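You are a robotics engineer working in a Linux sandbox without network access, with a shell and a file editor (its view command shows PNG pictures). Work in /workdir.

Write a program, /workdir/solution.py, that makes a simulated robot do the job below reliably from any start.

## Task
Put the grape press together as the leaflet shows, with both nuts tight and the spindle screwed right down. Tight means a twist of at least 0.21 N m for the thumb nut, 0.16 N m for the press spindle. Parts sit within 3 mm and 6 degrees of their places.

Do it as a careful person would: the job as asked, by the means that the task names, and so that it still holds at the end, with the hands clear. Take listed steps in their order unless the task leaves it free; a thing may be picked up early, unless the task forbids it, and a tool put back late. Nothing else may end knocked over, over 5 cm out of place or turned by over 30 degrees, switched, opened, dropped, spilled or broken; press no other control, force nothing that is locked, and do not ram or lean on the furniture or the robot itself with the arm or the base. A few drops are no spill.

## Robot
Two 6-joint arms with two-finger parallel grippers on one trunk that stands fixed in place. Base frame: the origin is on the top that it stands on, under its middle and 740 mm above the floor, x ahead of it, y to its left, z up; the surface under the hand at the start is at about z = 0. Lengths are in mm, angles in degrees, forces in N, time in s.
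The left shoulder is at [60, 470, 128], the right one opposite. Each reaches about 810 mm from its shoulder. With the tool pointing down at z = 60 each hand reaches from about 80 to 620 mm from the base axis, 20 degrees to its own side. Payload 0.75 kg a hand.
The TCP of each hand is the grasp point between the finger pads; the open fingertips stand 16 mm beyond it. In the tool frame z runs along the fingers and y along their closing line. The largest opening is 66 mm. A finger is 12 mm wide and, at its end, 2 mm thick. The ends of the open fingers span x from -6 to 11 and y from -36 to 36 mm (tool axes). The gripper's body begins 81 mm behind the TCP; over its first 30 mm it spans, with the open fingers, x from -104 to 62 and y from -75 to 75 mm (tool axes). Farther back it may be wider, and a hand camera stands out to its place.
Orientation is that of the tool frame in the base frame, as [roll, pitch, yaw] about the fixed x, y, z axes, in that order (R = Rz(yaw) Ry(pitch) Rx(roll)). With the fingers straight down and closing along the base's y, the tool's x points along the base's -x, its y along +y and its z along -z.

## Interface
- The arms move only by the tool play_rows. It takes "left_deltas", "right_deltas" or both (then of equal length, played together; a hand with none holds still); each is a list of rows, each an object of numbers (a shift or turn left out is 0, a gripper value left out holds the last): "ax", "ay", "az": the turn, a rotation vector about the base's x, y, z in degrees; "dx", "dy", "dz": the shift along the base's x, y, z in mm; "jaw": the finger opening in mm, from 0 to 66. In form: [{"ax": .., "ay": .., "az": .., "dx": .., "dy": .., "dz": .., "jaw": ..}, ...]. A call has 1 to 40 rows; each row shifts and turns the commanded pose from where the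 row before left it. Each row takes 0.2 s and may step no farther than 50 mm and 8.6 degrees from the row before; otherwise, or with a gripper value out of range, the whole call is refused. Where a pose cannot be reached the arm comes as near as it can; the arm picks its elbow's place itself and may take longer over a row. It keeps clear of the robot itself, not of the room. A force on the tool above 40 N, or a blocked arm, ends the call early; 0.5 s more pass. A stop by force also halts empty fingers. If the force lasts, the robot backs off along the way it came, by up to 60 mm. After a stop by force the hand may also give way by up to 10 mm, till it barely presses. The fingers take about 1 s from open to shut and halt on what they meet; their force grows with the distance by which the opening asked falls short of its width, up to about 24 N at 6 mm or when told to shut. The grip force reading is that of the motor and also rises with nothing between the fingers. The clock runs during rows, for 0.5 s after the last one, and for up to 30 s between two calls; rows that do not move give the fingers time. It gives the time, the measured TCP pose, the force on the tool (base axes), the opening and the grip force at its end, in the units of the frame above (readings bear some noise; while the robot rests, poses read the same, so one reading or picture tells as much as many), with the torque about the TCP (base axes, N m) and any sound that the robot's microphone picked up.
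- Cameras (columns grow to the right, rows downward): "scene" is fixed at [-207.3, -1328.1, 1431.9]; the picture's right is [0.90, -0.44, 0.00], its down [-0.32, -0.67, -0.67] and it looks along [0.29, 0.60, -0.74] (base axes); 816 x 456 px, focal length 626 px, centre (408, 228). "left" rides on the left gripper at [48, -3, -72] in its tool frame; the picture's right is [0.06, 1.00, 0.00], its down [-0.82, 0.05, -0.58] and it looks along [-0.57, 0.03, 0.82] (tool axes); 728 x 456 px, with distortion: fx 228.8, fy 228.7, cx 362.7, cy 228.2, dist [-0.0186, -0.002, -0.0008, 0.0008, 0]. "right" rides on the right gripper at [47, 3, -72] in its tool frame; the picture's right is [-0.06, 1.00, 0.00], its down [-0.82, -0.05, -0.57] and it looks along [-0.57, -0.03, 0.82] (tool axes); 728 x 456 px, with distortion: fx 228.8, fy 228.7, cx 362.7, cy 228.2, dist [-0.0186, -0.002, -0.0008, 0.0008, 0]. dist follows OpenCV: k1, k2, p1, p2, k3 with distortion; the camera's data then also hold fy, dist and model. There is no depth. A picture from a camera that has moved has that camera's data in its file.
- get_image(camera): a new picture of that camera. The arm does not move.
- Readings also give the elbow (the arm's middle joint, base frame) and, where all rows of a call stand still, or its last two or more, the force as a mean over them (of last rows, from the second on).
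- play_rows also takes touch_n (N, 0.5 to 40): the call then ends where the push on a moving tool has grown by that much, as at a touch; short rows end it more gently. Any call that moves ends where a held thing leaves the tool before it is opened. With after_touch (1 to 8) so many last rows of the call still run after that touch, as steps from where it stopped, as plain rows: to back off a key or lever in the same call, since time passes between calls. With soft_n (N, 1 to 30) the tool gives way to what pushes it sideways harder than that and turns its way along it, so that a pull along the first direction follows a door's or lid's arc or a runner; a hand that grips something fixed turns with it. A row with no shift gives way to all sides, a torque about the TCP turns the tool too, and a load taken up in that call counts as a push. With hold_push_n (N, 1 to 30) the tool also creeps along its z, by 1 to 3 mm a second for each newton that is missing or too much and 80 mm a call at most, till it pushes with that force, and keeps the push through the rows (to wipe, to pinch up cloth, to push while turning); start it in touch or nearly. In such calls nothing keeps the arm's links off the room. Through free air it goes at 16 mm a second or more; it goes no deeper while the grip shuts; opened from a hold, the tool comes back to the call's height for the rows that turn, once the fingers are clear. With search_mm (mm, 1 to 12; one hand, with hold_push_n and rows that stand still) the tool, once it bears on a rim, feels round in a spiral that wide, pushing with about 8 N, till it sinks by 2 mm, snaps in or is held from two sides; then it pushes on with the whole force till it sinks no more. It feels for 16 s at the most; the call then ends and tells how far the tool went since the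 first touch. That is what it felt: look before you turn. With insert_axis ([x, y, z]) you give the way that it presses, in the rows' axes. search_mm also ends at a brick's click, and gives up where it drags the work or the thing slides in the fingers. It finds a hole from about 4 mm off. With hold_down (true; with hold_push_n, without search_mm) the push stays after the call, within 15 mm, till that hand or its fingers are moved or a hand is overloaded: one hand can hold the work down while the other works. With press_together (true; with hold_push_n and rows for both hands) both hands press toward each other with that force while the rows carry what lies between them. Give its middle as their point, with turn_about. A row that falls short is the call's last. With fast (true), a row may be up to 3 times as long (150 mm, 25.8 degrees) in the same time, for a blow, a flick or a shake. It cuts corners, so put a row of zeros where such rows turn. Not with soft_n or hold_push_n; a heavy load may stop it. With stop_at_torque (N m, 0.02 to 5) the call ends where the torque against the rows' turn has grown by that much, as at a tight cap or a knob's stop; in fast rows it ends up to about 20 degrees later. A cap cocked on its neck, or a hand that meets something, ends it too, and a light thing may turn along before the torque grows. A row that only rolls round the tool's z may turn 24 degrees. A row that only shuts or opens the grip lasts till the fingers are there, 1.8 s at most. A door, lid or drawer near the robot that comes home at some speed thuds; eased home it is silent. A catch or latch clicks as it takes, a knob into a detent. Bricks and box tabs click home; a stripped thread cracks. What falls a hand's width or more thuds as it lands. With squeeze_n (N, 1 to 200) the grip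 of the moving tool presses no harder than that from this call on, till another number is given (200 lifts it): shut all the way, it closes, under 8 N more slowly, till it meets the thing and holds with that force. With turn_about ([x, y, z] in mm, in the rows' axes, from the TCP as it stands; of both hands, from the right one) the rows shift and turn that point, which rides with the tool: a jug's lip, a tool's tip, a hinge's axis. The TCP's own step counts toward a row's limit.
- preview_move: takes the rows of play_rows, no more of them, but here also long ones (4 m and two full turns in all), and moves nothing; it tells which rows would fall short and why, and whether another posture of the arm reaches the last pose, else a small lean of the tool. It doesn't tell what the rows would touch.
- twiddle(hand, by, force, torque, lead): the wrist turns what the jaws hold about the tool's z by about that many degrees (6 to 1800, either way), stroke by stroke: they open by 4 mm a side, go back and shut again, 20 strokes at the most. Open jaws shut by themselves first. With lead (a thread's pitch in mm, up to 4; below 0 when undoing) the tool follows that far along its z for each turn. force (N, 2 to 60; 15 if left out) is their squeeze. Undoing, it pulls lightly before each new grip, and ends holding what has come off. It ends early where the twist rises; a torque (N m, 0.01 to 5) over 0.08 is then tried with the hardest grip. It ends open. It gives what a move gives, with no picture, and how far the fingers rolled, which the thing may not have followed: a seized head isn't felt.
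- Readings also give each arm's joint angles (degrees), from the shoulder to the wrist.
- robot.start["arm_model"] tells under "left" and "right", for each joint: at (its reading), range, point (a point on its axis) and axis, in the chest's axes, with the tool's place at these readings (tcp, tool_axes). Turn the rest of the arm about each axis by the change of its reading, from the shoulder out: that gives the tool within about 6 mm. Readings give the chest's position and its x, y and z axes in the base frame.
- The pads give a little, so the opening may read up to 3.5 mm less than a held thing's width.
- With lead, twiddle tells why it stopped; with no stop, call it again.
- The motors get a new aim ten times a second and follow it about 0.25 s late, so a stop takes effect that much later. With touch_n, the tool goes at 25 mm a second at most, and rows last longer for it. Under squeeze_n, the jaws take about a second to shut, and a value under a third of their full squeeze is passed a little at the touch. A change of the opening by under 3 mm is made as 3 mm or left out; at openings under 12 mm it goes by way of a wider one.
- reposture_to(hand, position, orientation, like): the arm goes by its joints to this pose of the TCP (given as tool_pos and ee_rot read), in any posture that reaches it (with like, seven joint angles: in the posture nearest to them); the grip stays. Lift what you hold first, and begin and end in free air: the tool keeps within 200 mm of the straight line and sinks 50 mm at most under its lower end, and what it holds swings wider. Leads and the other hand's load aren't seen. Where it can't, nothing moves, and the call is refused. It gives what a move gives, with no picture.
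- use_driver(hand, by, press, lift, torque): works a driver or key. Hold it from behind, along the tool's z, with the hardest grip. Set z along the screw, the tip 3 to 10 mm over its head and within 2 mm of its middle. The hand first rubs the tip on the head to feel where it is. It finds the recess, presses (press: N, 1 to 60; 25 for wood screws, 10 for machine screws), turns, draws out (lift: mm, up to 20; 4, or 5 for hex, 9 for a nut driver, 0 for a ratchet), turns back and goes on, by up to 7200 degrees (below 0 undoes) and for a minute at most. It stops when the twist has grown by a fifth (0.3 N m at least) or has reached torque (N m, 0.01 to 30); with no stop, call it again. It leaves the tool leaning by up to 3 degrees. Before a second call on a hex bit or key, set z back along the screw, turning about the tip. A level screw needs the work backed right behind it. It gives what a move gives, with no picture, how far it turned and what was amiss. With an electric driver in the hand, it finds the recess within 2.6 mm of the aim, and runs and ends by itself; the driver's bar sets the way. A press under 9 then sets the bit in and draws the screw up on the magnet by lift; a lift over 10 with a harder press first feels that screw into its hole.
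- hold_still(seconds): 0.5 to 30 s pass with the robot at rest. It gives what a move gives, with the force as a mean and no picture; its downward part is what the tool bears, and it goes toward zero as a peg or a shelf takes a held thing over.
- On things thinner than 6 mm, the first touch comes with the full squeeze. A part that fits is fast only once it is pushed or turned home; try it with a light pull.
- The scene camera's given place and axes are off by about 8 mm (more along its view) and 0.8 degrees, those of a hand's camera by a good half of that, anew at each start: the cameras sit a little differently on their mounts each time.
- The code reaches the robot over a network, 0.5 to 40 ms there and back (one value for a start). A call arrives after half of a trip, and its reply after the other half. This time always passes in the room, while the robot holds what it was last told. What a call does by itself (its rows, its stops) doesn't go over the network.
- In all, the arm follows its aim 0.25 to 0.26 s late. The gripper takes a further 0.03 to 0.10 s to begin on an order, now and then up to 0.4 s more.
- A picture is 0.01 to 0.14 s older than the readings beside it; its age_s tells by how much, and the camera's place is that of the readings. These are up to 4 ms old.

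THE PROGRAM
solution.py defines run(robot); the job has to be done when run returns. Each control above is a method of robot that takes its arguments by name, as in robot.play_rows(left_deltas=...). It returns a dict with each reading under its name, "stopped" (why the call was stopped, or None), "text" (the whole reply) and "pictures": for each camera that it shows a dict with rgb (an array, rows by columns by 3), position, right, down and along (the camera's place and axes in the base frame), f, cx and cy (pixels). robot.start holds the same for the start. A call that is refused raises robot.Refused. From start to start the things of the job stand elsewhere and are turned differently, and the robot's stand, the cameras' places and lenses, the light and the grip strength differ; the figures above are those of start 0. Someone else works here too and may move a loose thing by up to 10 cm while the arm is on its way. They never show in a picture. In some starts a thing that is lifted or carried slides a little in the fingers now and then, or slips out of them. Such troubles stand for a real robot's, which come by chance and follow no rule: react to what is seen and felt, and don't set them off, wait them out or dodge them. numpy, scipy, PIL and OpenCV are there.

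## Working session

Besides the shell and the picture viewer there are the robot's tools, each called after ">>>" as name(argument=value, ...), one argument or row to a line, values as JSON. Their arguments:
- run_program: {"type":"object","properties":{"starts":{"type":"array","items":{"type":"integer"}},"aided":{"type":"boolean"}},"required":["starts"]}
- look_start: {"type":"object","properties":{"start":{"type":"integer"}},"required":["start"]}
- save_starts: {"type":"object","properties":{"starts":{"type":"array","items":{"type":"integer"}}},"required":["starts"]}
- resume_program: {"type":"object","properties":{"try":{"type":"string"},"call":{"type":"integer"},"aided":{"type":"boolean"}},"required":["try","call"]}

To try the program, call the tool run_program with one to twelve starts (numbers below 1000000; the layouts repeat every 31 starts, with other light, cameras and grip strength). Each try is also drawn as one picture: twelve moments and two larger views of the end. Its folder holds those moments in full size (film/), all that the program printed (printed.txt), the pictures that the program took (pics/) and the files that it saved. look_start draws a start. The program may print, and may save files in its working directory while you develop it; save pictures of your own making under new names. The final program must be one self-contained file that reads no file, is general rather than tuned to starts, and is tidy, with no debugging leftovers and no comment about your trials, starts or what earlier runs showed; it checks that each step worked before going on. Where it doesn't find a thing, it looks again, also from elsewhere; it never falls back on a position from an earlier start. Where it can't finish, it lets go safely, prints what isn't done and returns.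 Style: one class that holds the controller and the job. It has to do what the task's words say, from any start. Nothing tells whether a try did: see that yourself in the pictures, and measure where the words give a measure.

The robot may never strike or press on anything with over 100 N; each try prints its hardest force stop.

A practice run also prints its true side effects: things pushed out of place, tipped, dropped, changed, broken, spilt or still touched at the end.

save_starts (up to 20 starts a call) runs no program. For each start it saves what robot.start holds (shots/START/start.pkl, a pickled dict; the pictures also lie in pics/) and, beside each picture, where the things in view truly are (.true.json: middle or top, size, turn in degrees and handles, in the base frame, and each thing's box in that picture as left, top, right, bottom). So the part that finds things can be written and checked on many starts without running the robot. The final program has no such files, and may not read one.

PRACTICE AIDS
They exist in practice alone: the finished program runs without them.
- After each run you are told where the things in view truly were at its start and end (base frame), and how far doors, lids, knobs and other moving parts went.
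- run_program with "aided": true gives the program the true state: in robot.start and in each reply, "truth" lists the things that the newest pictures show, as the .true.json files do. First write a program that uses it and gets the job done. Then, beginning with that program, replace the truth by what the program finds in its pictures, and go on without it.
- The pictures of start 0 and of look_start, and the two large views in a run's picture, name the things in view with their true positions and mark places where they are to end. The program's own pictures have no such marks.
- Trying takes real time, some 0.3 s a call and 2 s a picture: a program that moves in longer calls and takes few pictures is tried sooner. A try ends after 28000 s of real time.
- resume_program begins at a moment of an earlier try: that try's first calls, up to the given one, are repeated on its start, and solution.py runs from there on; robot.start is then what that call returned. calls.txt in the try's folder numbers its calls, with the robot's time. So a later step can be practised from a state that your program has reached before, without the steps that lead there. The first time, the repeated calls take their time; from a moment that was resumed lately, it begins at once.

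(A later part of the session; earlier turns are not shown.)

```bash
cd /workdir/src; cat h_handle.py i_screw.py
```

```text
    # ------------------------------------------------------------ planning a grasp

    def headroom(self, thing, pose, depth):
        """How far a thing has to be over this pose to be well clear of all around it."""
        rises = np.arange(depth + 22, depth + 130, 8.0)
        free = room(np.array([shift(z=rise) @ pose for rise in rises]), skin(thing.shape.solids), self.solids([thing])) > 14
        return rises[free.argmax()] if free.any() else rises[-1]

    def effort(self, arm, tool, width, depth, rise, solids):
        """How awkward it is to have the tool here, to draw it back and to lift it; infinite if it cannot be done."""
        poses = [tool, shift(z=depth + 8) @ tool, tool @ shift(z=-30), shift(z=rise) @ tool]
        postures = []
        for pose, give in zip(poses, (0, 0, 4, (rise - depth) / 7)):
            postures.append(self.posture(arm, pose, give))
            if postures[-1] is None:
                return np.inf
        balls, postures = hand_balls(width + 8), np.array(postures)
        poses = np.array(poses + [tool @ shift(z=-15), shift(z=rise / 2) @ tool])
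        space = min(room(poses, balls, solids, table=False).min(), room(tool, balls[balls[:, 2] < -20], []),
                    room(links(arm.side, postures)[0], FOREARM_BALLS, solids).min() - 8)
        if space < 1.5 or room(tool, balls, []) < 0:
            return np.inf
        strain = max(0, 14 - joint_room(arm.side, postures[:2]).min()) / 6 + abs(postures[0, 3]) / 60 + abs(postures[0, 5]) / 200
        return strain + max(0, 58 - postures[0, 2]) / 25 + max(0, 10 - space) / 2.5

    def efforts(self, thing, pose, depth=0.0, arms=None):
        """For each arm and grasp that can have the thing at this pose: the least effort and the thing's turn for it."""
        table, rise, turns = {}, self.headroom(thing, pose, depth), symmetries(thing.shape)
        for arm in arms or self.arms.values():
            solids = self.obstacles(arm, [thing])
            solids = [solid for solid in solids if gaps(pose[None, :3, 3], [solid], 400)[0] < 400]
            for number, hold in enumerate(thing.shape.grasps if apart(pose, SHOULDER[arm.side]) < 860 else ()):
                costs = [self.effort(arm, pose @ turn @ hold.pose, hold.width, depth, rise, solids) for turn in turns]
                if min(costs) < np.inf:
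                    table[arm.side, number] = min(costs) + hold.cost / 2, turns[np.argmin(costs)]
        return table

    def pair(self, thing, picks, places, place):
        """The easiest way to take the thing to a place with one grasp, or None. Grasps that were tried on it count less."""
        costs = {key: picks[key][0] + places[key][0] + 2 * thing.tried.count(key) for key in picks if key in places}
        if not costs:
            return None
        key = min(costs, key=costs.get)
        hold, (_, first), (placing, final) = thing.shape.grasps[key[1]], picks[key], places[key]
        return Record(arm=self.arms[key[0]], key=key, thing=thing, turn=first @ inverse(final), hold=final @ hold.pose,
                      width=hold.width, place=place, cost=costs[key], placing=placing)

    def grounded(self, thing):
        """The thing's pose, but right on the table if that is where it lies."""
        ground = thing.pose @ inverse(thing.rest)
        return level(ground) @ thing.rest if thing.base is None and abs(ground[2, 3]) < 9 and tilt(ground) < 6 else thing.pose

    def sunk(self, thing):
        """How deep a loose thing may stand in another."""
        return 0 if abs((self.grounded(thing) @ inverse(thing.rest))[2, 3]) < 1 else 22

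    def picks(self, thing):
        return self.efforts(thing, self.grounded(thing), self.sunk(thing))

    def places(self, thing, place):
        return self.efforts(thing, seat_of(place), place.depth)

    def slots(self):
        return [target(rack, slot, 19.5) for rack in self.named("rack") for slot in SLOTS]

    def pockets(self):
        return [target(self.pan, seat, RING_TOP - FLOOR) for seat in POCKETS]

    def vacant(self, thing, places, margin=1):
        """Those of the places that nothing else of the thing's kind is in the way of."""
        others = self.solids([other for other in self.things if other is thing or other.shape is not thing.shape])
        return [place for place in places if room(seat_of(place), skin(thing.shape.solids), others, table=False) > margin]

    def resting_places(self, thing, sides):
        """Places where the thing can be put down for a while in reach of these arms, the best first."""
        if thing.shape is STAVE:
            return sorted(self.vacant(thing, self.slots()), key=lambda slot: apart(seat_of(slot), thing.pose))
        yaws = np.arange(0, 360 if thing.shape is SPINDLE else thing.shape.period or 1, 45)
        spots = [(x, y) for x, y in product(range(170, 520, 30), range(-510, 451, 30))
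                 if all(240 < length(np.subtract((x, y), SHOULDER[side][:2, 3])) < 680 for side in sides)]
        poses = np.array([shift(x, y) @ about(2, yaw) @ looks_of(thing.shape)[0].rest for (x, y), yaw in product(spots, yaws)])
        space = room(poses, skin(thing.shape.solids)[::3], self.solids([thing]) + ROBOT, table=False)
        reach = np.max([np.abs(length(poses[:, :2, 3] - SHOULDER[side][:2, 3]) - 420) for side in sides], axis=0)
        order = np.argsort(reach / 6 - np.minimum(space, 60) + self.random.uniform(0, 15, len(poses)))
        return [target(None, pose, 0) for pose in poses[order[space[order] > 22][:40]]]

    def stopover(self, thing, picks, places, place):
        """A plan that sets the thing down where a second grasp can take it on to its place."""
        sides, plans = {side for side, _ in picks} | {side for side, _ in places}, []
        for stop in self.resting_places(thing, sides) if picks and places else ():
            there = self.efforts(thing, seat_of(stop), stop.depth, arms=[self.arms[side] for side in sides])
            first, second = self.pair(thing, picks, there, stop), self.pair(thing, there, places, place)
            if first and second:
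                first.cost += second.cost
                plans.append(first)
            if len(plans) == 4:
                break
        return min(plans, key=lambda plan: plan.cost, default=None)

    # ------------------------------------------------------------ taking hold and letting go

    def inspect(self, arm, thing, tool):
        """Looks at a thing from just behind where the tool is or will be; tells whether the thing is there."""
        spot, turn, solids = carry(tool, PAD), shift(*-tool[:3, 3]) @ tool, self.obstacles(arm)
        for distance in np.arange(140, 260, 20) + 0.25 * np.ptp(thing.shape.edges[:, :3], axis=0).max():
            joints = self.posture(arm, camera_on(spot, distance, turn), 14)
            if joints is not None and self.clearance(arm, joints, solids) > 14:
                break
        else:
            joints = self.vantage(arm, spot, 220)
        self.travel(arm, joints)
        view = self.view(self.snap(arm))
        if thing.base is None:
            return self.observe(view, thing, 8, 10)
        if not self.observe(view, thing.base, 3 if thing.base is self.pan else 8, 8) and thing.base is not self.pan:
            return False
        return self.behold_member(view, thing, thing.pose)

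    def behold_member(self, view, thing, seat):
        """Fits a thing that stands in or on another, and may not be right down; tells whether it is seen."""
        results = [(best_fit(view, thing.shape, shift(z=rise) @ seat, (1, 1, 1 + rise / 7, 2, 2, 2), 4, self.solids([thing])), rise)
                   for rise in (0, 6, 13)]
        result, _ = max(results, key=lambda item: item[0].match - 0.06 * (item[1] > 0))
        if result.match > 0.42:
            thing.pose = result.pose
        return result.match > 0.42

    def backed_off(self, arm, tool, thing):
        """The joints with the tool drawn back along itself till the fingers are clear of the thing."""
        poses = np.array([tool @ shift(z=-back) for back in range(20, 70, 6)])
        free = room(poses, hand_balls(round(arm.gap)), placed(thing.pose, thing.shape.solids), table=False) > 11
        for pose in poses[free.argmax() if free.any() else -1::-1]:
            if (joints := self.posture(arm, pose, 10)) is not None:
                return joints
        raise Setback("the hand cannot draw back")

    def approach(self, arm, thing, hold, width):
        """Brings the open fingers to just short of the thing."""
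        tool, solids = thing.pose @ hold, self.obstacles(arm, [thing])
        self.set_jaw(arm, next((width + more for more in (18, 14, 11) if room(tool, hand_balls(width + more), solids, table=False) > 4
                                and room(self.grounded(thing) @ hold, hand_balls(width + more), []) > 0.5), width + 8))
        before = self.backed_off(arm, tool, thing)
        self.travel(arm, before)
        self.settle(arm, before, 2.0)

    def last_look(self, arm, thing):
        """Tells whether the thing is still before the fingers, and betters its pose."""
        result = best_fit(self.view(self.snap(arm)), thing.shape, thing.pose, (1.5, 1.5, 1, 0.7, 0.7, 1.5), 6, self.solids([thing]),
                          enough=0.55)
        if there := result.match > 0.42:
            thing.pose = result.pose
        return there

    def reach_round(self, arm, thing, hold):
        """Puts the open fingers round the thing; gives the joints that they came from."""
        tool, before = thing.pose @ hold, arm.joints
        goal = self.reaching(arm, tool, 3)
        self.glide(arm, goal, 8)
        self.settle(arm, goal, 1.3)
        if length(carry(self.tool(arm), PAD) - carry(tool, PAD)) > 4.5:
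            self.glide(arm, before)
            raise Setback(f"the fingers did not get round the {thing.name}")
        return before

    def holds(self, arm):
        return arm.width - 5.5 < arm.gap < arm.width + 4

    def pick(self, plan):
        arm, thing = plan.arm, plan.thing
        thing.tried.append(plan.key)
        thing.rest, thing.pose = thing.rest @ plan.turn, (expected := thing.pose @ plan.turn)
        for _ in range(2):
            if not self.inspect(arm, thing, thing.pose @ plan.hold):
                self.search(thing)
            if apart(thing.pose, expected) > 15 or length(twist(inverse(expected) @ thing.pose)[3:]) > 12:
                raise Setback(f"the {thing.name} has moved")
            self.approach(arm, thing, plan.hold, plan.width)
            if self.last_look(arm, thing):
                break
        before = self.reach_round(arm, thing, plan.hold)
        off = twist(shift(*-PAD) @ inverse(self.tool(arm)) @ thing.pose @ plan.hold @ shift(*PAD))
        arm.width = plan.width
        self.relax(arm)
        self.set_jaw(arm, 0)
        if not self.holds(arm):
            self.set_jaw(arm, min(plan.width + 10, WIDE))
            self.glide(arm, before)
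            raise Setback(f"the grip on the {thing.name} failed")
        rise = self.headroom(thing, thing.pose, self.sunk(thing))
        off *= (1, 0, 1, thing.shape is SPINDLE, 1, 0)
        arm.grip = arm.first_grip = shift(*PAD) @ frame(off[:3], off[3:]) @ shift(*-PAD) @ inverse(plan.hold)
        arm.held, thing.base = thing, None
        start = self.tool(arm) @ arm.grip
        if not self.glide(arm, self.carrying(arm, start, rise, rise / 4), 9):
            raise Setback(f"the {thing.name} did not come free")

    def release(self, arm):
        thing = arm.held
        thing.pose = self.tool(arm) @ arm.grip
        self.relax(arm)
        self.set_jaw(arm, arm.width + 8)
        arm.held = None
        self.glide(arm, self.backed_off(arm, self.tool(arm), thing), 8)

    # ------------------------------------------------------------ putting a part in its place

    def carrying(self, arm, pose, height, give=3.0):
        """The joints that have the held thing so high over this pose."""
        joints = self.posture(arm, shift(z=height) @ pose @ inverse(arm.grip), give, arm.grip[:3, 3])
        if joints is None:
            raise Setback(f"the place for the {arm.held.name} is out of reach")
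        return joints

    def in_hand(self, arm, view):
        """Fits the held thing in the hand's own picture."""
        tool, thing = self.tool(arm), arm.held
        spread = np.array((2, 0.8, 1.5, 5 if thing.name in ("spindle", "hoop") else 1.5, 3, 1.5))
        pivot, others = inverse(arm.first_grip) @ shift(*PAD), self.solids([thing])
        result = best_fit(view, thing.shape, tool @ arm.first_grip, spread, 4, others, pivot)
        if result.match < 0.62:
            slid = best_fit(view, thing.shape, tool @ arm.grip, spread * (3, 1, 4, 2, 3, 1), 25, others, pivot)
            if slid.match > result.match + 0.1:
                result, arm.first_grip = slid, inverse(tool) @ slid.pose
        if result.match < 0.35:
            result = Record(pose=tool @ arm.grip, frame=tool @ arm.grip @ pivot, doubt=np.diag(np.square(2 * spread)))
        return result

    def sight(self, arm, base):
        """Sees how the held thing sits in the fingers and where its base is; tells whether the base was seen."""
        if not self.holds(arm):
            raise Setback(f"the {arm.held.name} slipped out of the fingers")
        view, thing, watcher = self.view(self.snap(arm)), arm.held, self.other(arm)
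        part = self.in_hand(arm, view)
        thing.pose = part.pose
        own = base and (self.observe(view, base) or self.observe(view, base, 10, 20))
        if base and watcher.watching:
            view, hand = self.view(self.snap(watcher)), self.other_arm(watcher)
            if again := self.behold(view, base, 12, 12, hand):
                own = own or Record(pose=base.pose, frame=base.pose, doubt=np.diag(np.square((6, 6, 4, 1, 1, 1))))
                change = again.pose @ inverse(base.pose)
                seen = best_fit(view, thing.shape, change @ thing.pose, (8, 8, 8, 8, 8, 8), 20,
                                placed(change, self.solids([thing]) + hand))
                if seen.match > 0.5:
                    thing.pose, pose = fused(part, own, seen, again)
                    self.relocate(base, pose)
        arm.grip = inverse(self.tool(arm)) @ thing.pose
        return base is None or own is not None

    def dip_per_mm(self, arm):
        return np.degrees(1 / apart(self.tool(arm) @ arm.grip, SHOULDER[arm.side]))

    def line_up(self, arm, joints):
        """Gets the held thing a few mm over where these joints have it, so that the shoulder alone can dip it there.

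        Gives the joints at the end of that dip."""
        tip = arm.grip[:3, 3]
        for attempt in range(12):
            goal = self.spare_wrist(arm, joints, tip, 1.0 if attempt < 3 else 2.5)
            dipped, hover = arm.joints.copy(), goal.copy()
            dipped[1], height = goal[1], (goal[1] - arm.joints[1]) / self.dip_per_mm(arm)
            miss = apart(self.tool(arm, dipped) @ arm.grip, self.tool(arm, goal) @ arm.grip)
            if (goal[3:] == arm.joints[3:]).all() and miss < 0.45 + 0.04 * attempt and 1 < height < 14:
                break
            hover[1] = arm.joints[1] if 3 < height < 12 else goal[1] - 7 * self.dip_per_mm(arm)
            self.play(arm, [hover], learn=True)
        return goal

    def dip(self, arm, angle):
        """Turns the shoulder alone."""
        goal = arm.joints.copy()
        goal[1] = angle
        return self.play(arm, np.linspace(arm.joints, goal, 5)[1:])

    def height_over(self, arm, place):
        return (self.tool(arm) @ arm.grip)[2, 3] - seat_of(place)[2, 3]

    def enter(self, arm, place):
        """Lines the held thing up over its seat by sight and dips it, again and again, until it goes in."""
        for attempt in range(14):
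            stray = self.random.normal(size=2) * np.clip(0.3 * (attempt - 1), 0, 1.5)
            if attempt == 2 and not self.other(arm).watching:
                self.stand_by(arm, carry(seat_of(place), (0, 0, place.depth)))
            for _ in range(3):
                before = self.tool(arm)
                self.sight(arm, place.base)
                goal = self.line_up(arm, self.carrying(arm, shift(*stray) @ seat_of(place), place.depth))
                change = twist(inverse(before @ arm.grip) @ self.tool(arm) @ arm.grip)
                if length(change[:2]) < 4 and length(change[3:]) < 2:
                    break
            for push in (7, 12):
                self.dip(arm, goal[1] + push * self.dip_per_mm(arm))
                if self.height_over(arm, place) < place.depth - 4.5:
                    if self.press_home(arm, place):
                        return
                    self.glide(arm, self.carrying(arm, seat_of(place), place.depth + 9, 5), 9)
                    break
            else:
                self.dip(arm, goal[1] - 7 * self.dip_per_mm(arm))
        raise Setback(f"the {arm.held.name} does not go in")

    def press_home(self, arm, place):
        """Takes the held thing down to its seat; tells whether it got there, as far as the joints can tell."""
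        for push in (3, 9):
            start = self.tool(arm) @ arm.grip
            goal = self.carrying(arm, shift(*start[:2, 3] - seat_of(place)[:2, 3]) @ seat_of(place), -push, 6)
            self.glide(arm, self.spare_wrist(arm, goal, arm.grip[:3, 3], 1.2), 5)
            if (height := self.height_over(arm, place)) < 1.5 or height > 25:
                break
        return height < max(7, place.depth / 3)

    def hover(self, arm, place):
        """Carries the held thing to just over its place."""
        rise = self.headroom(arm.held, seat_of(place), place.depth)
        give = (rise - place.depth) / 5 + 3
        self.travel(arm, self.carrying(arm, seat_of(place), rise, give))
        if not self.sight(arm, place.base):
            self.stand_by(arm, carry(seat_of(place), (0, 0, place.depth)))
            if not self.sight(arm, place.base):
                place.base.lost = True
                raise Setback(f"the {place.base.name} is not where it was")
        if rise > place.depth + 30:
            self.settle(arm, self.carrying(arm, seat_of(place), rise, give), 2.0, arm.grip[:3, 3])
        self.glide(arm, self.carrying(arm, seat_of(place), place.depth + 9, 5), 9)

    def put(self, arm, place):
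        thing = arm.held
        self.hover(arm, place)
        if place.depth:
            self.enter(arm, place)
        else:
            self.press_home(arm, place)
        self.release(arm)
        self.other(arm).watching = False
        thing.base, thing.firm, thing.pose = place.base, False, seat_of(place)
        thing.rest = looks_of(thing.shape)[0].rest if place.base is None else np.eye(4)

    # ------------------------------------------------------------ screwing

    def stance(self, thing):
        """The arm, the least leaning turn of its tool and the lean with which it can roll over the thing."""
        spot = carry(thing.pose, (0, 0, thing.shape.thread.grip))
        arms = sorted(self.arms.values(), key=lambda arm: apart(thing.pose, SHOULDER[arm.side]))
        for lean, arm in product(range(0, 40, 2), arms):
            turn = pointing(heading(spot - SHOULDER[arm.side][:3, 3]), lean)
            postures = [self.posture(arm, shift(*spot) @ turn @ shift(*-TIPS) @ shift(z=-back))
                        for back in (0, thing.shape.thread.lift + 8)]
            if all(joints is not None for joints in postures) and postures[0][2] > 52 - lean / 2:
                return arm, turn, lean
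        raise Setback(f"the {thing.name} is out of reach")

    def rolled(self, aim, angle, step=8.3):
        """Aims that turn the wrist alone to this angle."""
        return list(np.linspace(aim, np.r_[aim[:5], angle], int(abs(angle - aim[5]) / step) + 2)[1:])

    def wrist_twist(self, arm):
        return np.dot(arm.torque, -links(arm.side, arm.joints)[2][:3, 2])

    def height_on_thread(self, thing):
        return (inverse(self.pan.pose) @ thing.pose)[2, 3] - thing.shape.thread.seat

    def gauge(self, arm, thing):
        """Sees how far down a thing is on its thread, and how it is turned."""
        view = self.view(self.snap(arm))
        self.observe(view, self.pan, 2)
        turns = (0, -15, 15, -35, 35, -60, 60, 90) if thing.shape.period else (0,)
        for turn in turns:
            result = best_fit(view, thing.shape, thing.pose @ about(2, turn), (0.5, 0.5, 3, 0.7, 0.7, 10), 5, self.solids([thing]), enough=0.6)
            if result.match > 0.45:
                change = twist(inverse(thing.pose) @ result.pose)
                thing.pose = thing.pose @ frame((0, 0, change[2]), (0, 0, change[5]))
                return
        raise Setback(f"the {thing.name} is not seen on its thread")

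    def steady(self, arm, joints, slack):
        """Gets the fingertips to where these joints have them, in height to within slack; tells whether it did."""
        for _ in range(10):
            tips = carry(self.tool(arm), TIPS)
            off = tips - carry(self.tool(arm, joints), TIPS)
            goal = self.spare_wrist(arm, joints, TIPS, 1.5)
            if length(off[:2]) < 2.8 and abs(joints[5] - arm.joints[5]) < 8:
                if abs(off[2]) < slack:
                    return True
                goal = arm.joints.copy()
                goal[2] += np.degrees(off[2] / length(tips[:2] - links(arm.side, goal)[0][:2, 3]))
            self.play(arm, [goal if joint_room(arm.side, goal) > 0 else joints], learn=True, rest=True)
        return False

    def take_turn(self, arm, thing, turn, first, look):
        """Lets go of a thing that is being screwed and gets ready for a new grip, with the wrist rolled back to about first."""
        thread = thing.shape.thread

        def joints(back):
            rolls = np.arange(first, first + max(thing.shape.period, 1), 2)
            roll = rolls[np.abs((turn @ about(2, rolls))[:, :3, 1] @ thing.pose[:3, 1]).argmin()]
            spot = carry(thing.pose, (0, 0, thread.grip - np.clip(self.height_on_thread(thing) / 2, 0, 2.5)))
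            return self.reaching(arm, shift(*spot) @ turn @ about(2, roll) @ shift(*-TIPS) @ shift(z=-back), 4)

        if thread.lift:
            lifted = np.r_[joints(thread.lift)[:5], arm.joints[5]]
            self.play(arm, list(np.linspace(arm.joints, lifted, 4)[1:]) + [lifted] + self.rolled(lifted, joints(0)[5]), jaw=thread.opening)
        else:
            self.send(arm, self.rolled(arm.aim, joints(0)[5]), jaw=thread.opening)
        if look:
            self.gauge(arm, thing)
        if thread.lift:
            self.steady(arm, joints(thread.lift), 6)
            self.glide(arm, joints(0), 8, rest=True)
        if not self.steady(arm, joints(0), thread.slack + np.clip(self.height_on_thread(thing) / 3, 0, 1.5)):
            raise Setback(f"the fingers did not get round the {thing.name}")

    def wind(self, arm, thing, angle, step, **options):
        """Grips the thing and turns it on till the wrist is at this angle; tells whether nothing stopped it."""
        before = arm.joints[5]
        ran = self.send(arm, self.rolled(arm.aim, angle, step), jaw=0, **options)
        if not self.holds(arm):
            raise Setback(f"the fingers slid off the {thing.name}")
        turned = arm.joints[5] - before
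        thing.pose = thing.pose @ frame((0, 0, -turned / 360 * thing.shape.thread.pitch), (0, 0, -turned))
        return ran

    def tighten(self, arm, thing):
        """Turns on in small steps; tells whether the twist got high enough, or so high that the fingers slip."""
        twists, thread = [0], thing.shape.thread
        for _ in range(6):
            self.wind(arm, thing, arm.aim[5] + 3.5, 2)
            twists.append(self.wrist_twist(arm))
            if twists[-1] > thread.tight + 0.16 or thread.tight + 0.07 < twists[-2] > twists[-1] - 0.02:
                return True
        return False

    def screw_down(self, thing):
        thread = thing.shape.thread
        arm, turn, lean = self.stance(thing)
        swing = 90 if thing.shape.period else 115 if lean < 10 else np.degrees(np.arcsin(0.16 / np.sin(np.radians(lean))))
        hold = inverse(thing.pose) @ shift(*carry(thing.pose, (0, 0, thread.grip))) @ turn @ shift(*-TIPS)
        self.inspect(arm, thing, thing.pose @ hold)
        self.approach(arm, thing, hold, thread.width)
        self.gauge(arm, thing)
        arm.width, middle, unseen = thread.width, arm.joints[5], np.inf
        if not thread.lift:
            self.glide(arm, self.reaching(arm, thing.pose @ hold, 4), 8, rest=True)
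        for _ in range(int(thread.turns * 180 / swing) + 12):
            self.take_turn(arm, thing, turn, -swing - thing.shape.period / 6, look := unseen > 400)
            ran = self.wind(arm, thing, middle + swing, 8.3 if self.height_on_thread(thing) > 2.5 else 6, stop_at_torque=0.17 + lean / 600)
            unseen = (0 if look else unseen) + 2 * swing
            if not ran:
                self.relax(arm)
                self.take_turn(arm, thing, turn, -10 - thing.shape.period / 2, True)
                thing.firm = self.height_on_thread(thing) < 2.5 and self.tighten(arm, thing)
                if thing.firm:
                    break
        self.relax(arm)
        self.set_jaw(arm, thread.opening)
        self.glide(arm, self.backed_off(arm, self.tool(arm), thing), 8)
        if not thing.firm:
            raise Setback(f"the {thing.name} does not screw down")
```

```bash
cd /workdir/src; cat j_job.py x_dev.py s1.py s3.py build.sh; cat ../dev/sm.py ../dev/t3.py ../dev/t6.py ../dev/sh.py ../dev/acc.py
```

```text
    # ------------------------------------------------------------ the job

    def stock_rack(self, rack):
        """Sees which of the rack's staves still stand in it; the others are lost."""
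        view = self.view(self.look_at(self.nearest_arm(rack.pose), carry(rack.pose, (0, 0, 60)), 270))
        self.observe(view, rack)
        for stave in self.named("stave"):
            if stave.base is rack and not self.behold_member(view, stave, stave.pose):
                stave.base, stave.firm, stave.lost = None, False, True

    def search(self, thing):
        """Finds a thing again that was moved or has fallen."""
        if thing is self.pan:
            return self.find_pan_again()
        if thing.base is not None and thing.base is not self.pan and not thing.lost:
            self.search(thing.base)
            return self.stock_rack(thing.base)
        members = [member for member in self.things if member.base is thing]
        looks = looks_of(thing.shape)
        if members:
            looks = [at_rest(joined([(member.shape, inverse(thing.pose) @ member.pose) for member in [thing] + members]),
                             np.eye(4), 360, thing.shape.patch)]
        arm, thing.lost = self.nearest_arm(thing.pose), True
        shots = []
        for swing in (0, 65, -65):
            with suppress(Setback):
                shots.append(self.look_at(arm, (*thing.pose[:2, 3], 20), 330, swing=swing, lean=10))
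        own, pose = self.find(arm, looks, [shots], [thing] + members)
        if own is None and shots and not members:
            own, pose = self.find_stray(thing, shots)
        if own is None:
            own, pose = self.find(arm, looks, self.surveys(arm), [thing] + members)
        if own is None:
            raise Setback(f"the {thing.name} was not found")
        turn = min(symmetries(thing.shape), key=lambda turn: length(twist(inverse(thing.pose) @ pose @ own.rest @ turn)[3:]))
        self.relocate(thing, pose @ own.rest @ turn)
        thing.base, thing.rest, thing.lost = None, own.rest @ turn, False

    def rise(self, arm):
        """Takes the hand out of a tight spot."""
        if self.clearance(arm, arm.joints, self.obstacles(arm)) < 12:
            self.relax(arm)
            tool = self.tool(arm)
            for way in (50, 35, 20):
                if (joints := self.posture(arm, shift(z=way) @ tool if arm.held else tool @ shift(z=-way), 8)) is not None:
                    self.glide(arm, joints, 8)
                    break

    def set_aside(self, arm):
        """Puts down what the hand holds."""
        thing, options = arm.held, []
        thing.pose = self.tool(arm) @ arm.grip
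        for place in self.resting_places(thing, [arm.side])[:15]:
            rise, solids = self.headroom(thing, seat_of(place), place.depth), self.obstacles(arm)
            for turn in symmetries(thing.shape):
                effort = self.effort(arm, seat_of(place) @ inverse(arm.grip @ turn), arm.width, place.depth, rise, solids)
                options.append((effort + len(options) / 50, place, turn))
        cost, place, turn = min(options, key=lambda option: option[0], default=(np.inf, None, None))
        if cost == np.inf:
            raise Setback(f"there is no place to put the {thing.name} down")
        arm.grip, arm.first_grip = arm.grip @ turn, arm.first_grip @ turn
        self.put(arm, place)

    def recover(self):
        """After a setback: frees the hands and finds what is lost."""
        for arm in self.arms.values():
            arm.watching = False
            if arm.held and not self.holds(arm):
                arm.held.pose, arm.held.lost, arm.held = self.tool(arm) @ arm.grip, True, None
            self.rise(arm)
        for arm in self.arms.values():
            if arm.held:
                self.set_aside(arm)
        for thing in self.things:
            if thing.lost:
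                self.set_jaw(self.nearest_arm(thing.pose), WIDE)
                self.search(thing)

    def take_stock(self):
        """Clears the hands from the middle, calibrates the arms and finds all the parts."""
        for arm in self.arms.values():
            self.take_aim(arm)
            self.play(arm, np.linspace(arm.joints, arm.joints + (0, -7, 0, 0, 4, 0), 4)[1:])
        for arm in self.arms.values():
            arm.shots = self.survey(arm, 330)
        shots = [shot for arm in self.arms.values() for shot in arm.shots]
        self.calibrate(shots)
        leaflets = self.candidates(shots[2::4] + shots[3::4], LEAFLET, self.solids())
        self.unknown[0] = box((100, 800), (-700, 700), (0, 100))
        if leaflets and leaflets[0].match > 0.75:
            self.add("leaflet", LEAFLET, leaflets[0].pose)
            del self.unknown[1]
        for side, name, own in STOCK:
            arm = self.arms[side]
            look, pose = self.find(arm, [FULL_RACK] if own is RACK else looks_of(own), chain((arm.shots, self.other(arm).shots), self.surveys(arm)))
            if look is None:
                raise Setback(f"the {name} was not found")
            thing = self.add(name, own, pose @ look.rest)
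            thing.rest = look.rest
            for slot in SLOTS if own is RACK else ():
                self.add("stave", STAVE, pose @ slot, thing)
        del self.unknown[0]

    def named(self, name):
        return [thing for thing in self.things if thing.name == name]

    def find_pan_again(self):
        old, arm = level(self.pan.pose), self.nearest_arm(self.pan.pose)
        for swing, distance in ((0, 320), (40, 380), (-40, 420)):
            view = self.view(self.look_at(arm, carry(old, (0, 0, RING_TOP)), distance, swing=swing, lean=10))
            guesses = [shift(*guess[:2, 3] - old[:2, 3]) @ old @ about(2, turn)
                       for guess in likely_places(view, PAN, 1) + [old] for turn in (0, -8, 8, -15, 15)]
            result = max((best_fit(view, PAN, guess, (10, 10, 3, 1, 1, 8), 4, self.solids([self.pan])) for guess in guesses), key=merit)
            if merit(result) > 0.55:
                self.pan.lost = False
                return self.relocate(self.pan, result.pose @ about(2, right_way_round([view], result.pose)))
        raise Setback("the pan was not seen again")

    def bring(self, thing, place):
        """Picks the thing up for this place, by way of a stopover if need be; gives the plan."""
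        for _ in range(3):
            picks, places = self.picks(thing), self.places(thing, place)
            plan = self.pair(thing, picks, places, place) or self.stopover(thing, picks, places, place)
            if plan is None:
                break
            self.pick(plan)
            if plan.place.base is self.pan:
                return plan
            self.put(plan.arm, plan.place)
        raise Setback(f"no grasp takes the {thing.name} to its place")

    def finish(self, plan, slack=3.5):
        """Puts the held part in its place and makes sure that it sits there, in doubt by looks from other sides."""
        arm, thing, place = plan.arm, plan.thing, plan.place

        def sits():
            off = inverse(seat_of(place)) @ thing.pose
            return seen and length(off[:3, 3]) < slack and tilt(off) < slack + 1

        self.put(arm, place)
        seen = self.inspect(arm, thing, self.tool(arm))
        for looker, swing in ((arm, 50), (self.other(arm), 0), (arm, -50)):
            if sits():
                break
            with suppress(Setback):
                view = self.view(self.look_at(looker, carry(seat_of(place), (0, 0, 50)), 230, swing=swing, lean=25))
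                seen |= bool(self.observe(view, self.pan, 8, 10)) and self.behold_member(view, thing, seat_of(place))
        if not sits():
            thing.base, thing.lost = None, not seen
            raise Setback(f"the {thing.name} does not sit in its place")
        thing.pose, thing.firm = seat_of(place), thing.shape.thread is None

    def fit_part(self, name, seat, depth):
        self.finish(self.bring(self.named(name)[0], target(self.pan, seat, depth)))

    def next_stave(self):
        """The plan for the stave that had best go in next: a stray one, else that for the hardest pocket."""
        pockets = self.pockets()
        racked = [stave for stave in self.named("stave") if stave.base is not None and stave.base is not self.pan]
        for stave in (stave for stave in self.named("stave") if stave.base is None or stave.base is self.pan and not stave.firm):
            picks, tables = self.picks(stave), [(self.places(stave, pocket), pocket) for pocket in self.vacant(stave, pockets)]
            plans = [self.pair(stave, picks, *table) for table in tables] + [self.stopover(stave, picks, *table) for table in tables[:1]]
            if any(plans):
                return min(filter(None, plans), key=lambda plan: plan.cost)
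        if not racked:
            return None
        picks, tables = map(self.picks, racked), [(self.places(racked[0], pocket), pocket) for pocket in self.vacant(racked[0], pockets)]
        plans = [[self.pair(stave, own, *table) for table in tables] for stave, own in zip(racked, picks)]
        matches = zip(*linear_sum_assignment([[plan.cost if plan else 40 for plan in row] for row in plans]))
        if chosen := [plans[row][column] for row, column in matches if plans[row][column]]:
            return max(chosen, key=lambda plan: 2 * plan.placing + apart(seat_of(plan.place), SHOULDER[plan.arm.side]) / 60
                       - 1.5 * plan.arm.parked + 6 * (abs(plan.place.seat[1, 3]) < 1))
        return next(filter(None, (self.stopover(stave, self.picks(stave), *table) for stave in racked for table in tables[:2])), None)

    def fit_stave(self, _):
        if (plan := self.next_stave()) is None:
            raise Setback("no grasp takes a stave to a pocket")
        self.pick(plan)
        if plan.place.base is self.pan:
            self.finish(plan)
        else:
            self.put(plan.arm, plan.place)

    def fit_screw(self, name, holes, top):
        """Screws down the part that is on its thread; if none is, sets one on."""
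        thing = max((thing for thing in self.named(name) if not self.fitted(thing)), key=lambda thing: thing.base is self.pan)
        if thing.base is self.pan:
            return self.screw_down(thing)
        start = thing.shape.thread.start
        self.finish(self.bring(thing, self.vacant(thing, [target(self.pan, shift(x, 0, start), top - start) for x in holes])[0]), 6)

    def fitted(self, thing):
        return thing.base is self.pan and thing.firm

    def work(self, steps):
        """Does the steps in their order, each till its parts are fitted."""
        setbacks, shaken = 0, False
        for name, step, *details in steps:
            while missing := sum(not self.fitted(thing) for thing in self.named(name)):
                try:
                    if shaken:
                        self.recover()
                    shaken = False
                    step(name, *details)
                    setbacks *= missing == sum(not self.fitted(thing) for thing in self.named(name))
                except Setback as setback:
                    print(f"Setback: {setback}.")
                    setbacks, shaken = setbacks + 1, True
                    if setbacks > MOST_SETBACKS:
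                        raise

    def steps(self):
        """The leaflet's steps: the parts' name, how they are fitted and where."""
        return (("drain board", self.fit_part, shift(z=FLOOR), RING_TOP - FLOOR),
                ("stave", self.fit_stave),
                ("hoop", self.fit_part, shift(z=HOOP_SEAT) @ about(2, 15), 14),
                ("pressing plate", self.fit_part, shift(z=PLATE_SEAT), HOOP_SEAT + 18 - PLATE_SEAT),
                ("beam", self.fit_part, shift(z=BEAM_SEAT), STUD_TOP - BEAM_SEAT),
                ("thumb nut", self.fit_screw, (-POST_RADIUS, POST_RADIUS), STUD_TOP),
                ("spindle", self.fit_screw, (0,), BEAM_SEAT + 28))


# ======== development harness
import pickle, time, traceback, sys, base64, zlib, io, os
np.set_printoptions(linewidth=200, suppress=True, precision=1)
LOG = open('log.txt', 'w')
def say(*a): print(*a, file=LOG, flush=True)
TRACE = open('trace.txt', 'w')
class Rec:
    def __init__(s, r, n=0): s.r = r; s.start = r.start; s.Refused = r.Refused; s.n = n; s.last = r.start; s.truth = {}
    def __getattr__(s, n):
        def f(**k):
            s.n += 1
            try: o = getattr(s.r, n)(**k)
            except s.r.Refused as e: say(s.n, n, 'REFUSED', e); raise
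            if n != 'get_image':
                s.last = o; h = k.get('hand') or ('left' if 'left_deltas' in k else 'right'); rows = k.get(h + '_deltas', [])
                print(s.n, n[:5], h[0], len(rows), 'd', np.array([sum(r.get(a, 0) for r in rows) for a in ('dx', 'dy', 'dz', 'ax', 'ay', 'az')]), 'p', np.array(o[h + '_tool_pos']), 'q', np.delete(o[h + '_joint angles'], 2), 'F', o[h + '_force'], 'T', o[h + '_ft_torque'], 'g', o[h + '_finger_gap'], o[h + '_finger_force'], 'STOP' * bool(o.get('stopped')), file=TRACE, flush=True)
                notes = [l for l in o['text'].split('\n') if not l.startswith(('left_', 'right_', 'time', 'chest', 'truth'))]
                if o.get('stopped') or n != 'play_rows' or any(w in o['text'] for w in ('reach', 'sound', 'hear')): say(s.n, n, (o.get('stopped') or '')[:90], '|', ' '.join(x for x in notes if 'joints allow' not in x)[:300])
            else: s.truth = o.get('truth')
            return o
        return f
SHAPES = {k: v for k, v in globals().items() if isinstance(v, Record) and hasattr(v, 'solids')}
class Pk(pickle.Pickler):
    def persistent_id(s, o): return next((k for k, v in SHAPES.items() if v is o), None)
class Up(pickle.Unpickler):
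    def persistent_load(s, k): return SHAPES[k]
_best_fit = best_fit; FITS = []; CUR = Record(n=0)
def best_fit(view, own, guess, spread, tries, *a, **k):
    r = _best_fit(view, own, guess, spread, tries, *a, **k)
    name = next((k for k, v in SHAPES.items() if v is own), 'group')
    if r.pose is not None:
        FITS.append((view.n, own.edges[::1] if name == 'group' else None, name, view.pose, r.pose, r.match, guess))
        if CUR.n: say('    fit', view.n, name, f'{r.match:.2f}/{r.share:.2f}', 'd', twist(inverse(guess) @ r.pose), 'at', r.pose[:3, 3])
    elif CUR.n: say('    fit', view.n, name, 'none')
    return r
class Dev(Assembler):
    def snap(s, arm):
        shot = super().snap(arm); shot.n = s.robot.n; p = shot.picture
        cv2.imwrite(f'v{shot.n}.png', p['rgb'][..., ::-1]); META[shot.n] = dict(pic={k: v for k, v in p.items() if k != 'rgb'}, side=arm.side, joints=shot.joints, gap=shot.gap, truth=s.robot.truth, grip=arm.grip if arm.held else None)
        return shot
    def view(s, shot):
        v = super().view(shot); v.n = shot.n
        if shot.n in META: META[shot.n].update(camera=v.pose, tool=s.tool(shot.arm, shot.joints))
        return v
    def send(s, arm, aims, **k):
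        q0, a0 = arm.joints.copy(), arm.aim.copy(); ok = super().send(arm, aims, **k); r = s.robot.last
        JOINTS.append(dict(n=s.robot.n, side=arm.side, q0=q0, a0=a0, aims=np.array(aims), a=arm.aim.copy(), q=arm.joints.copy(), ok=ok, held=arm.held and arm.held.name, F=r[arm.side + '_force'], T=r[arm.side + '_ft_torque'], opt=k)); return ok
    def mark(s, tag):
        for a in s.arms.values(): a.shots = []
        pickle.dump((META, FITS), open('meta.pkl', 'wb'))
        b = io.BytesIO(); Pk(b).dump({k: v for k, v in vars(s).items() if k != 'robot'}); open(f'state{s.robot.n}.pkl', 'wb').write(b.getvalue())
        say(f'== {tag} call {s.robot.n} t={s.robot.last.get("time", 0):.0f} cpu={time.process_time():.0f}')
    def pick(s, p):
        say(s.robot.n, 'pick', p.thing.name, p.arm.side, 'at', p.thing.pose[:3, 3], 'w', p.width, 'tilt', round(180 - tilt(p.thing.pose @ p.hold)), 'cost', round(p.cost, 1), 'to', seat_of(p.place)[:3, 3])
        super().pick(p); say(s.robot.n, '  gap', p.arm.gap)
    def sight(s, arm, base):
        r = super().sight(arm, base); t = arm.held
        say(s.robot.n, '  sight', r, 'grip change', twist(shift(*-PAD) @ arm.grip @ inverse(arm.first_grip) @ shift(*PAD)), 'on base', twist(inverse(base.pose) @ t.pose) if base else '', 'tilt', round(tilt(t.pose), 1)); s.truths(t.name.split()[-1], 'pan'); return r
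    def truths(s, *names):
        for o in s.robot.truth or []:
            if any(n in o['name'] for n in names): say('      truth', {k: v for k, v in o.items() if k not in ('box', 'size')})
    def line_up(s, arm, j):
        n = s.robot.n; g = super().line_up(arm, j); d = arm.joints.copy(); d[1] = g[1]
        say(s.robot.n, '  line_up', s.robot.n - n, 'calls; miss', (s.tool(arm, d) @ arm.grip - s.tool(arm, g) @ arm.grip)[:3, 3], 'ang', twist(s.tool(arm) @ inverse(s.tool(arm, j)))[3:], 'lead', (arm.lead - LEAD).ravel()); return g
    def height_over(s, arm, p):
        h = super().height_over(arm, p); say(s.robot.n, f'  height {h:.1f} of {p.depth} off', (s.tool(arm) @ arm.grip - seat_of(p))[:2, 3], 'F', s.robot.last[arm.side + '_force'], 'gap', arm.gap); return h
    def recover(s):
        say(s.robot.n, 'RECOVER'); s.mark('trouble'); s.scene()
        super().recover(); s.mark('recovered')
    def scene(s, *names):
        if s.robot.start.get('truth') is not None:
            cv2.imwrite(f'scene{s.robot.n + 1}.png', s.robot.get_image(camera='scene')['pictures']['scene']['rgb'][..., ::-1]); s.truths(*names)
    def where(s, arm, tag=''):
        r = s.robot.last; P = inverse(s.pan.pose) @ s.tool(arm) @ arm.grip
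        say(s.robot.n, tag, 'at', P[:3, 3], 'tilt', round(tilt(P), 1), 'roll', round(arm.joints[5], 1), 'F', r[arm.side + '_force'], 'T', r[arm.side + '_ft_torque'], 'g', arm.gap, r[arm.side + '_finger_force'], 'sound' if 'sound' in r['text'] else '')
    def wind(s, arm, thing, *a, **k):
        q = arm.joints[5]; ran = super().wind(arm, thing, *a, **k); r = s.robot.last; P = inverse(s.pan.pose) @ s.tool(arm) @ shift(z=16)
        say(s.robot.n, f'  wind {q:.0f}>{arm.joints[5]:.0f} {ran} twist {s.wrist_twist(arm):.2f} tips', P[:3, 3], 'F', r[arm.side + '_force'], 'T', r[arm.side + '_ft_torque'], 'g', arm.gap); return ran
    def gauge(s, arm, thing):
        p = thing.pose; super().gauge(arm, thing); say(s.robot.n, '  gauge', (inverse(s.pan.pose) @ thing.pose)[:3, 3], 'change', twist(inverse(p) @ thing.pose)[[2, 5]])
    def stance(s, thing):
        r = super().stance(thing); say(s.robot.n, 'stance', r[0].side, r[2]); return r
    def screw_down(s, t):
        s.mark('on ' + t.name); super().screw_down(t); s.mark(t.name); s.scene('pan')
    def finish(s, p, *a):
        super().finish(p, *a); s.mark(p.thing.name)
META = {}; JOINTS = []
_print = print
def print(*a, **k):
    if 'file' not in k: say('!!', *a)
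    _print(*a, **k)
def run(robot):
    d = Dev.__new__(Dev) if STATE else Dev(Rec(robot, RESUME))
    try:
        if STATE:
            vars(d).update(Up(io.BytesIO(zlib.decompress(base64.b64decode(STATE)))).load()); d.robot = Rec(robot, RESUME); CUR.n = 1
            for a in d.arms.values(): a.lead = LEAD.copy(); vars(a).setdefault('watching', False)
            for t in d.things: vars(t).setdefault('lost', False); vars(t).setdefault('tried', [])
            if 'left_tool_pos' in robot.start: d.sense(robot.start)
        script(d)
    except Exception as e:
        say(traceback.format_exc()); print('FAILED', d.robot.n, repr(e))
    finally:
        pickle.dump((META, FITS), open('meta.pkl', 'wb')); pickle.dump(JOINTS, open('joints.pkl', 'wb')); d.mark('end')
MOST_SETBACKS = 4
def script(d):
    if not STATE: d.take_stock(); d.mark('stock')
    CUR.n = 1
    d.work(d.steps())
    for a in d.arms.values(): d.park(a)
    d.scene('pan', 'stave', 'hoop', 'plate', 'bar', 'drain')
MOST_SETBACKS = 2
def script(d):
    if not STATE: d.take_stock(); d.mark('stock')
    CUR.n = 1
    d.work(d.steps()[:1])
    rng = np.random.default_rng(int(abs(d.pan.pose[0, 3])))
    for k, (rise, side, over_pan) in enumerate(((30, 3, 0), (60, 6, 0), (100, 20, 0), (25, 0, 1), (45, 10, 0))):
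        try:
            plan = d.next_stave(); d.pick(plan); arm, thing = plan.arm, plan.thing
            pose = seat_of(plan.place) @ shift(0, 25, 20) if over_pan else shift(z=6 - thing.pose[2, 3]) @ thing.pose
            d.travel(arm, d.carrying(arm, shift(*rng.normal(size=2) * side) @ pose, rise, 10))
            d.set_jaw(arm, arm.width + 5); d.robot.hold_still(seconds=1); d.set_jaw(arm, 0); say('DROPPED', k, (d.tool(arm) @ arm.grip)[:3, 3]); d.scene('stave')
            d.recover(); say('FOUND', twist(thing.pose @ shift(z=45)), 'tilt', tilt(thing.pose))
            for _ in range(3):
                if thing.base is None:
                    try: d.fit_stave(None)
                    except Setback as e: say('!!', e); d.recover()
        except Setback as e:
            say('!! GIVEN UP', e); d.mark('given up')
            for t in d.things[:]:
                if t.lost: d.things[:] = [o for o in d.things if o is not t]
            d.recover()
#!/bin/bash
# build.sh script.py [run_dir call]  -> development solution.py
cd /workdir/src
cat [a-j]_*.py x_dev.py > ../solution.py
if [ -n "$2" ]; then python -c "
import zlib,base64;print('RESUME=$3;STATE=',repr(base64.b64encode(zlib.compress(open('/workdir/runs/$2/state$3.pkl','rb').read())).decode()))" >> ../solution.py; else echo "RESUME=0;STATE=None" >> ../solution.py; fi
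cat $1 >> ../solution.py; python -m py_compile ../solution.py
"""sm.py run : one line per part"""
import sys,re,glob
for r in sys.argv[1:]:
    print('#',r); cur=''; n0=0
    for l in open(glob.glob(f'/workdir/runs/{r}*')[0]+'/log.txt'):
        w=l.split()
        if len(w)>2 and w[1]=='pick':
            m=re.search(r'pick (.*?) (left|right) at.* w (\d+) tilt (\d+) cost ([\d.]+)',l); cur+=f' [{m[1][:5]} {m[2][0]} w{m[3]} t{m[4]} c{m[5]}]'
        elif len(w)>2 and w[1]=='height': cur+=' '+w[2]
        elif len(w)>2 and w[1]=='line_up': cur+=f' L{w[2]}'
        elif len(w)>2 and w[1]=='sight' and w[2]=='False': cur+=' blind'
        elif len(w)>2 and w[1]=='stance': cur+=f' stance {w[2]} {w[3]}'
        elif len(w)>2 and w[1]=='wind':
            a,b=map(float,w[2].split('>')); cur+= f' tw{w[5]}' if b-a<9 else '' if w[3]=='True' else ' stop'
        elif len(w)>2 and w[1]=='gauge': cur+=' g'+l.split(']')[0].split()[-1]
        elif l.startswith('!!'): cur+=' !!'+l[3:].strip().replace('Setback: ','')
        elif 'stopped' in l and 'torque' not in l and l[0].isdigit(): cur+=f' <{w[0]} '+l.split('):')[-1][:40].strip()+'>'
        elif l.startswith('=='):
            n=int(re.search(r'call (\d+)',l)[1])
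            if w[1] not in('trouble','recovered','on'): print(f'{n:4d} +{n-n0:3d} {w[1]:6s} {w[-2]} {w[-1]}',cur[:420]); cur=''; n0=n
from full import *
def load(run,n):
    d=state(run,n)
    for a in d.arms.values(): vars(a).setdefault('watching',False)
    for t in d.things: vars(t).setdefault('lost',False); vars(t).setdefault('tried',[])
    return d
if __name__=='__main__':
    d=load('030_start0',658)
    print([(t.name,t.firm,t.base is d.pan) for t in d.things if t.name!='stave'])
    sp = d.named('spindle')[0]; sp.pose = sp.pose @ shift(z=2); sp.rest = SPINDLE_REST
    t=time.time()
    pk=d.picks(sp); place=target(d.pan, shift(z=139.5), 38.5); pl=d.places(sp,place)
    p=d.pair(sp,pk,pl,place) or d.stopover(sp,pk,pl,place); print(p and (p.arm.side,p.cost,seat_of(p.place)[:3,3]), time.time()-t)
    d=load('023_start0',82) if os.path.exists('/workdir/runs/023_start0/state82.pkl') else load('022_start0',82)
    t=time.time();p=d.next_stave();print(p.arm.side,p.cost,p.key,time.time()-t)
from t3 import *
np.set_printoptions(precision=1,suppress=True,linewidth=200)
import re
log=open('/workdir/runs/039_start3/log.txt').read()
for n,side in ((177,'right'),(883,'left')):
    d=load('039_start3',n); arm=d.arms[side]
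    to=np.array([l for l in re.findall(r'^(\d+) pick.* to \[(.*)\]',log,re.M) if int(l[0])<n][-1][1].split(),float)
    place=min(d.pockets(),key=lambda p:length(seat_of(p)[:3,3]-to)) if n==177 else target(d.pan,shift(z=100)@about(2,15),14)
    rise=d.headroom(arm.held,seat_of(place),place.depth); goal=d.carrying(arm,seat_of(place),rise,(rise-place.depth)/5+3)
    solids=d.obstacles(arm)+d.other_arm(arm)
    print(rise,arm.joints,goal,d.clearance(arm,np.array([arm.joints,goal]),solids))
    for ang in (0,6,12,20,30,42):
        up=lambda j:np.clip(j+ang*np.array([0,-1,0,0,.5,0]),JOINT_LOW[side],JOINT_HIGH[side])
        print(ang,d.clearance(arm,np.linspace(arm.joints,up(arm.joints),8),solids),d.clearance(arm,np.linspace(up(arm.joints),up(goal),8),solids),d.clearance(arm,np.linspace(up(goal),goal,12),solids))
"""sh.py run scale x0 y0 x1 y1 n... : pictures with fits"""
from lib import *
R=Run(sys.argv[1]);sc=int(sys.argv[2]);x0,y0,x1,y1=map(int,sys.argv[3:7]);ims=[]
for n in sys.argv[7:]:
    if n[0]=='s': ims.append(cv2.resize(cv2.imread(f'{R.dir}/scene{n[1:]}.png')[90:90+(y1-y0)//2,300:300+(x1-x0)//2],None,fx=2*sc,fy=2*sc,interpolation=cv2.INTER_CUBIC))
    elif n[0]=='r': ims.append(cv2.resize(cv2.imread(f'{R.dir}/v{n[1:]}.png')[y0:y1,x0:x1],None,fx=sc,fy=sc,interpolation=cv2.INTER_CUBIC))
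    else: ims.append(R.show(int(n),sc)[y0*sc:y1*sc,x0*sc:x1*sc])
c=min(len(ims),max(1,1900//((x1-x0)*sc)))
mont(ims,c,'/workdir/tmp/a.png',1,sys.argv[7:])
"""acc.py run : sight estimates against truth"""
import sys,re,ast,numpy as np
np.set_printoptions(linewidth=200,suppress=True,precision=1)
L=open(f'/workdir/runs/{sys.argv[1]}/log.txt').read().split('\n')
out=[];name=None
for i,l in enumerate(L):
    if ' pick ' in l:
        if out: 
            a=np.array(out);print('   n',len(a),'mean',a.mean(0),'sd',a.std(0))
        out=[];print(l[:110]);name=l.split(' pick ')[1].split(' ')[0]
    if 'on base [' in l:
        v=np.array(l.split('on base [')[1].split(']')[0].split(),float)
        T=[];j=i+1
        while L[j].startswith('      truth'): T.append(ast.literal_eval(L[j][12:]));j+=1
        pan=[t for t in T if 'pan' in t['name']]; o=[t for t in T if 'pan' not in t['name']]
        if not pan or not o: continue
        y=np.radians(pan[0]['yaw']);R=np.array([[np.cos(y),-np.sin(y)],[np.sin(y),np.cos(y)]]);c=np.array(pan[0]['centre'][:2])+R@[0,10]
        rel=[np.r_[R.T@(np.array(t['centre'][:2])-c),t['foot_top_z'][0]] for t in o]
        r=min(rel,key=lambda r:np.linalg.norm(r-v[:3]))
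        if np.linalg.norm(r-v[:3])<12 and (v[2]<70 or name!='stave'): out.append(v[:3]-r)
if out: a=np.array(out);print('   n',len(a),'mean',a.mean(0),'sd',a.std(0))
```

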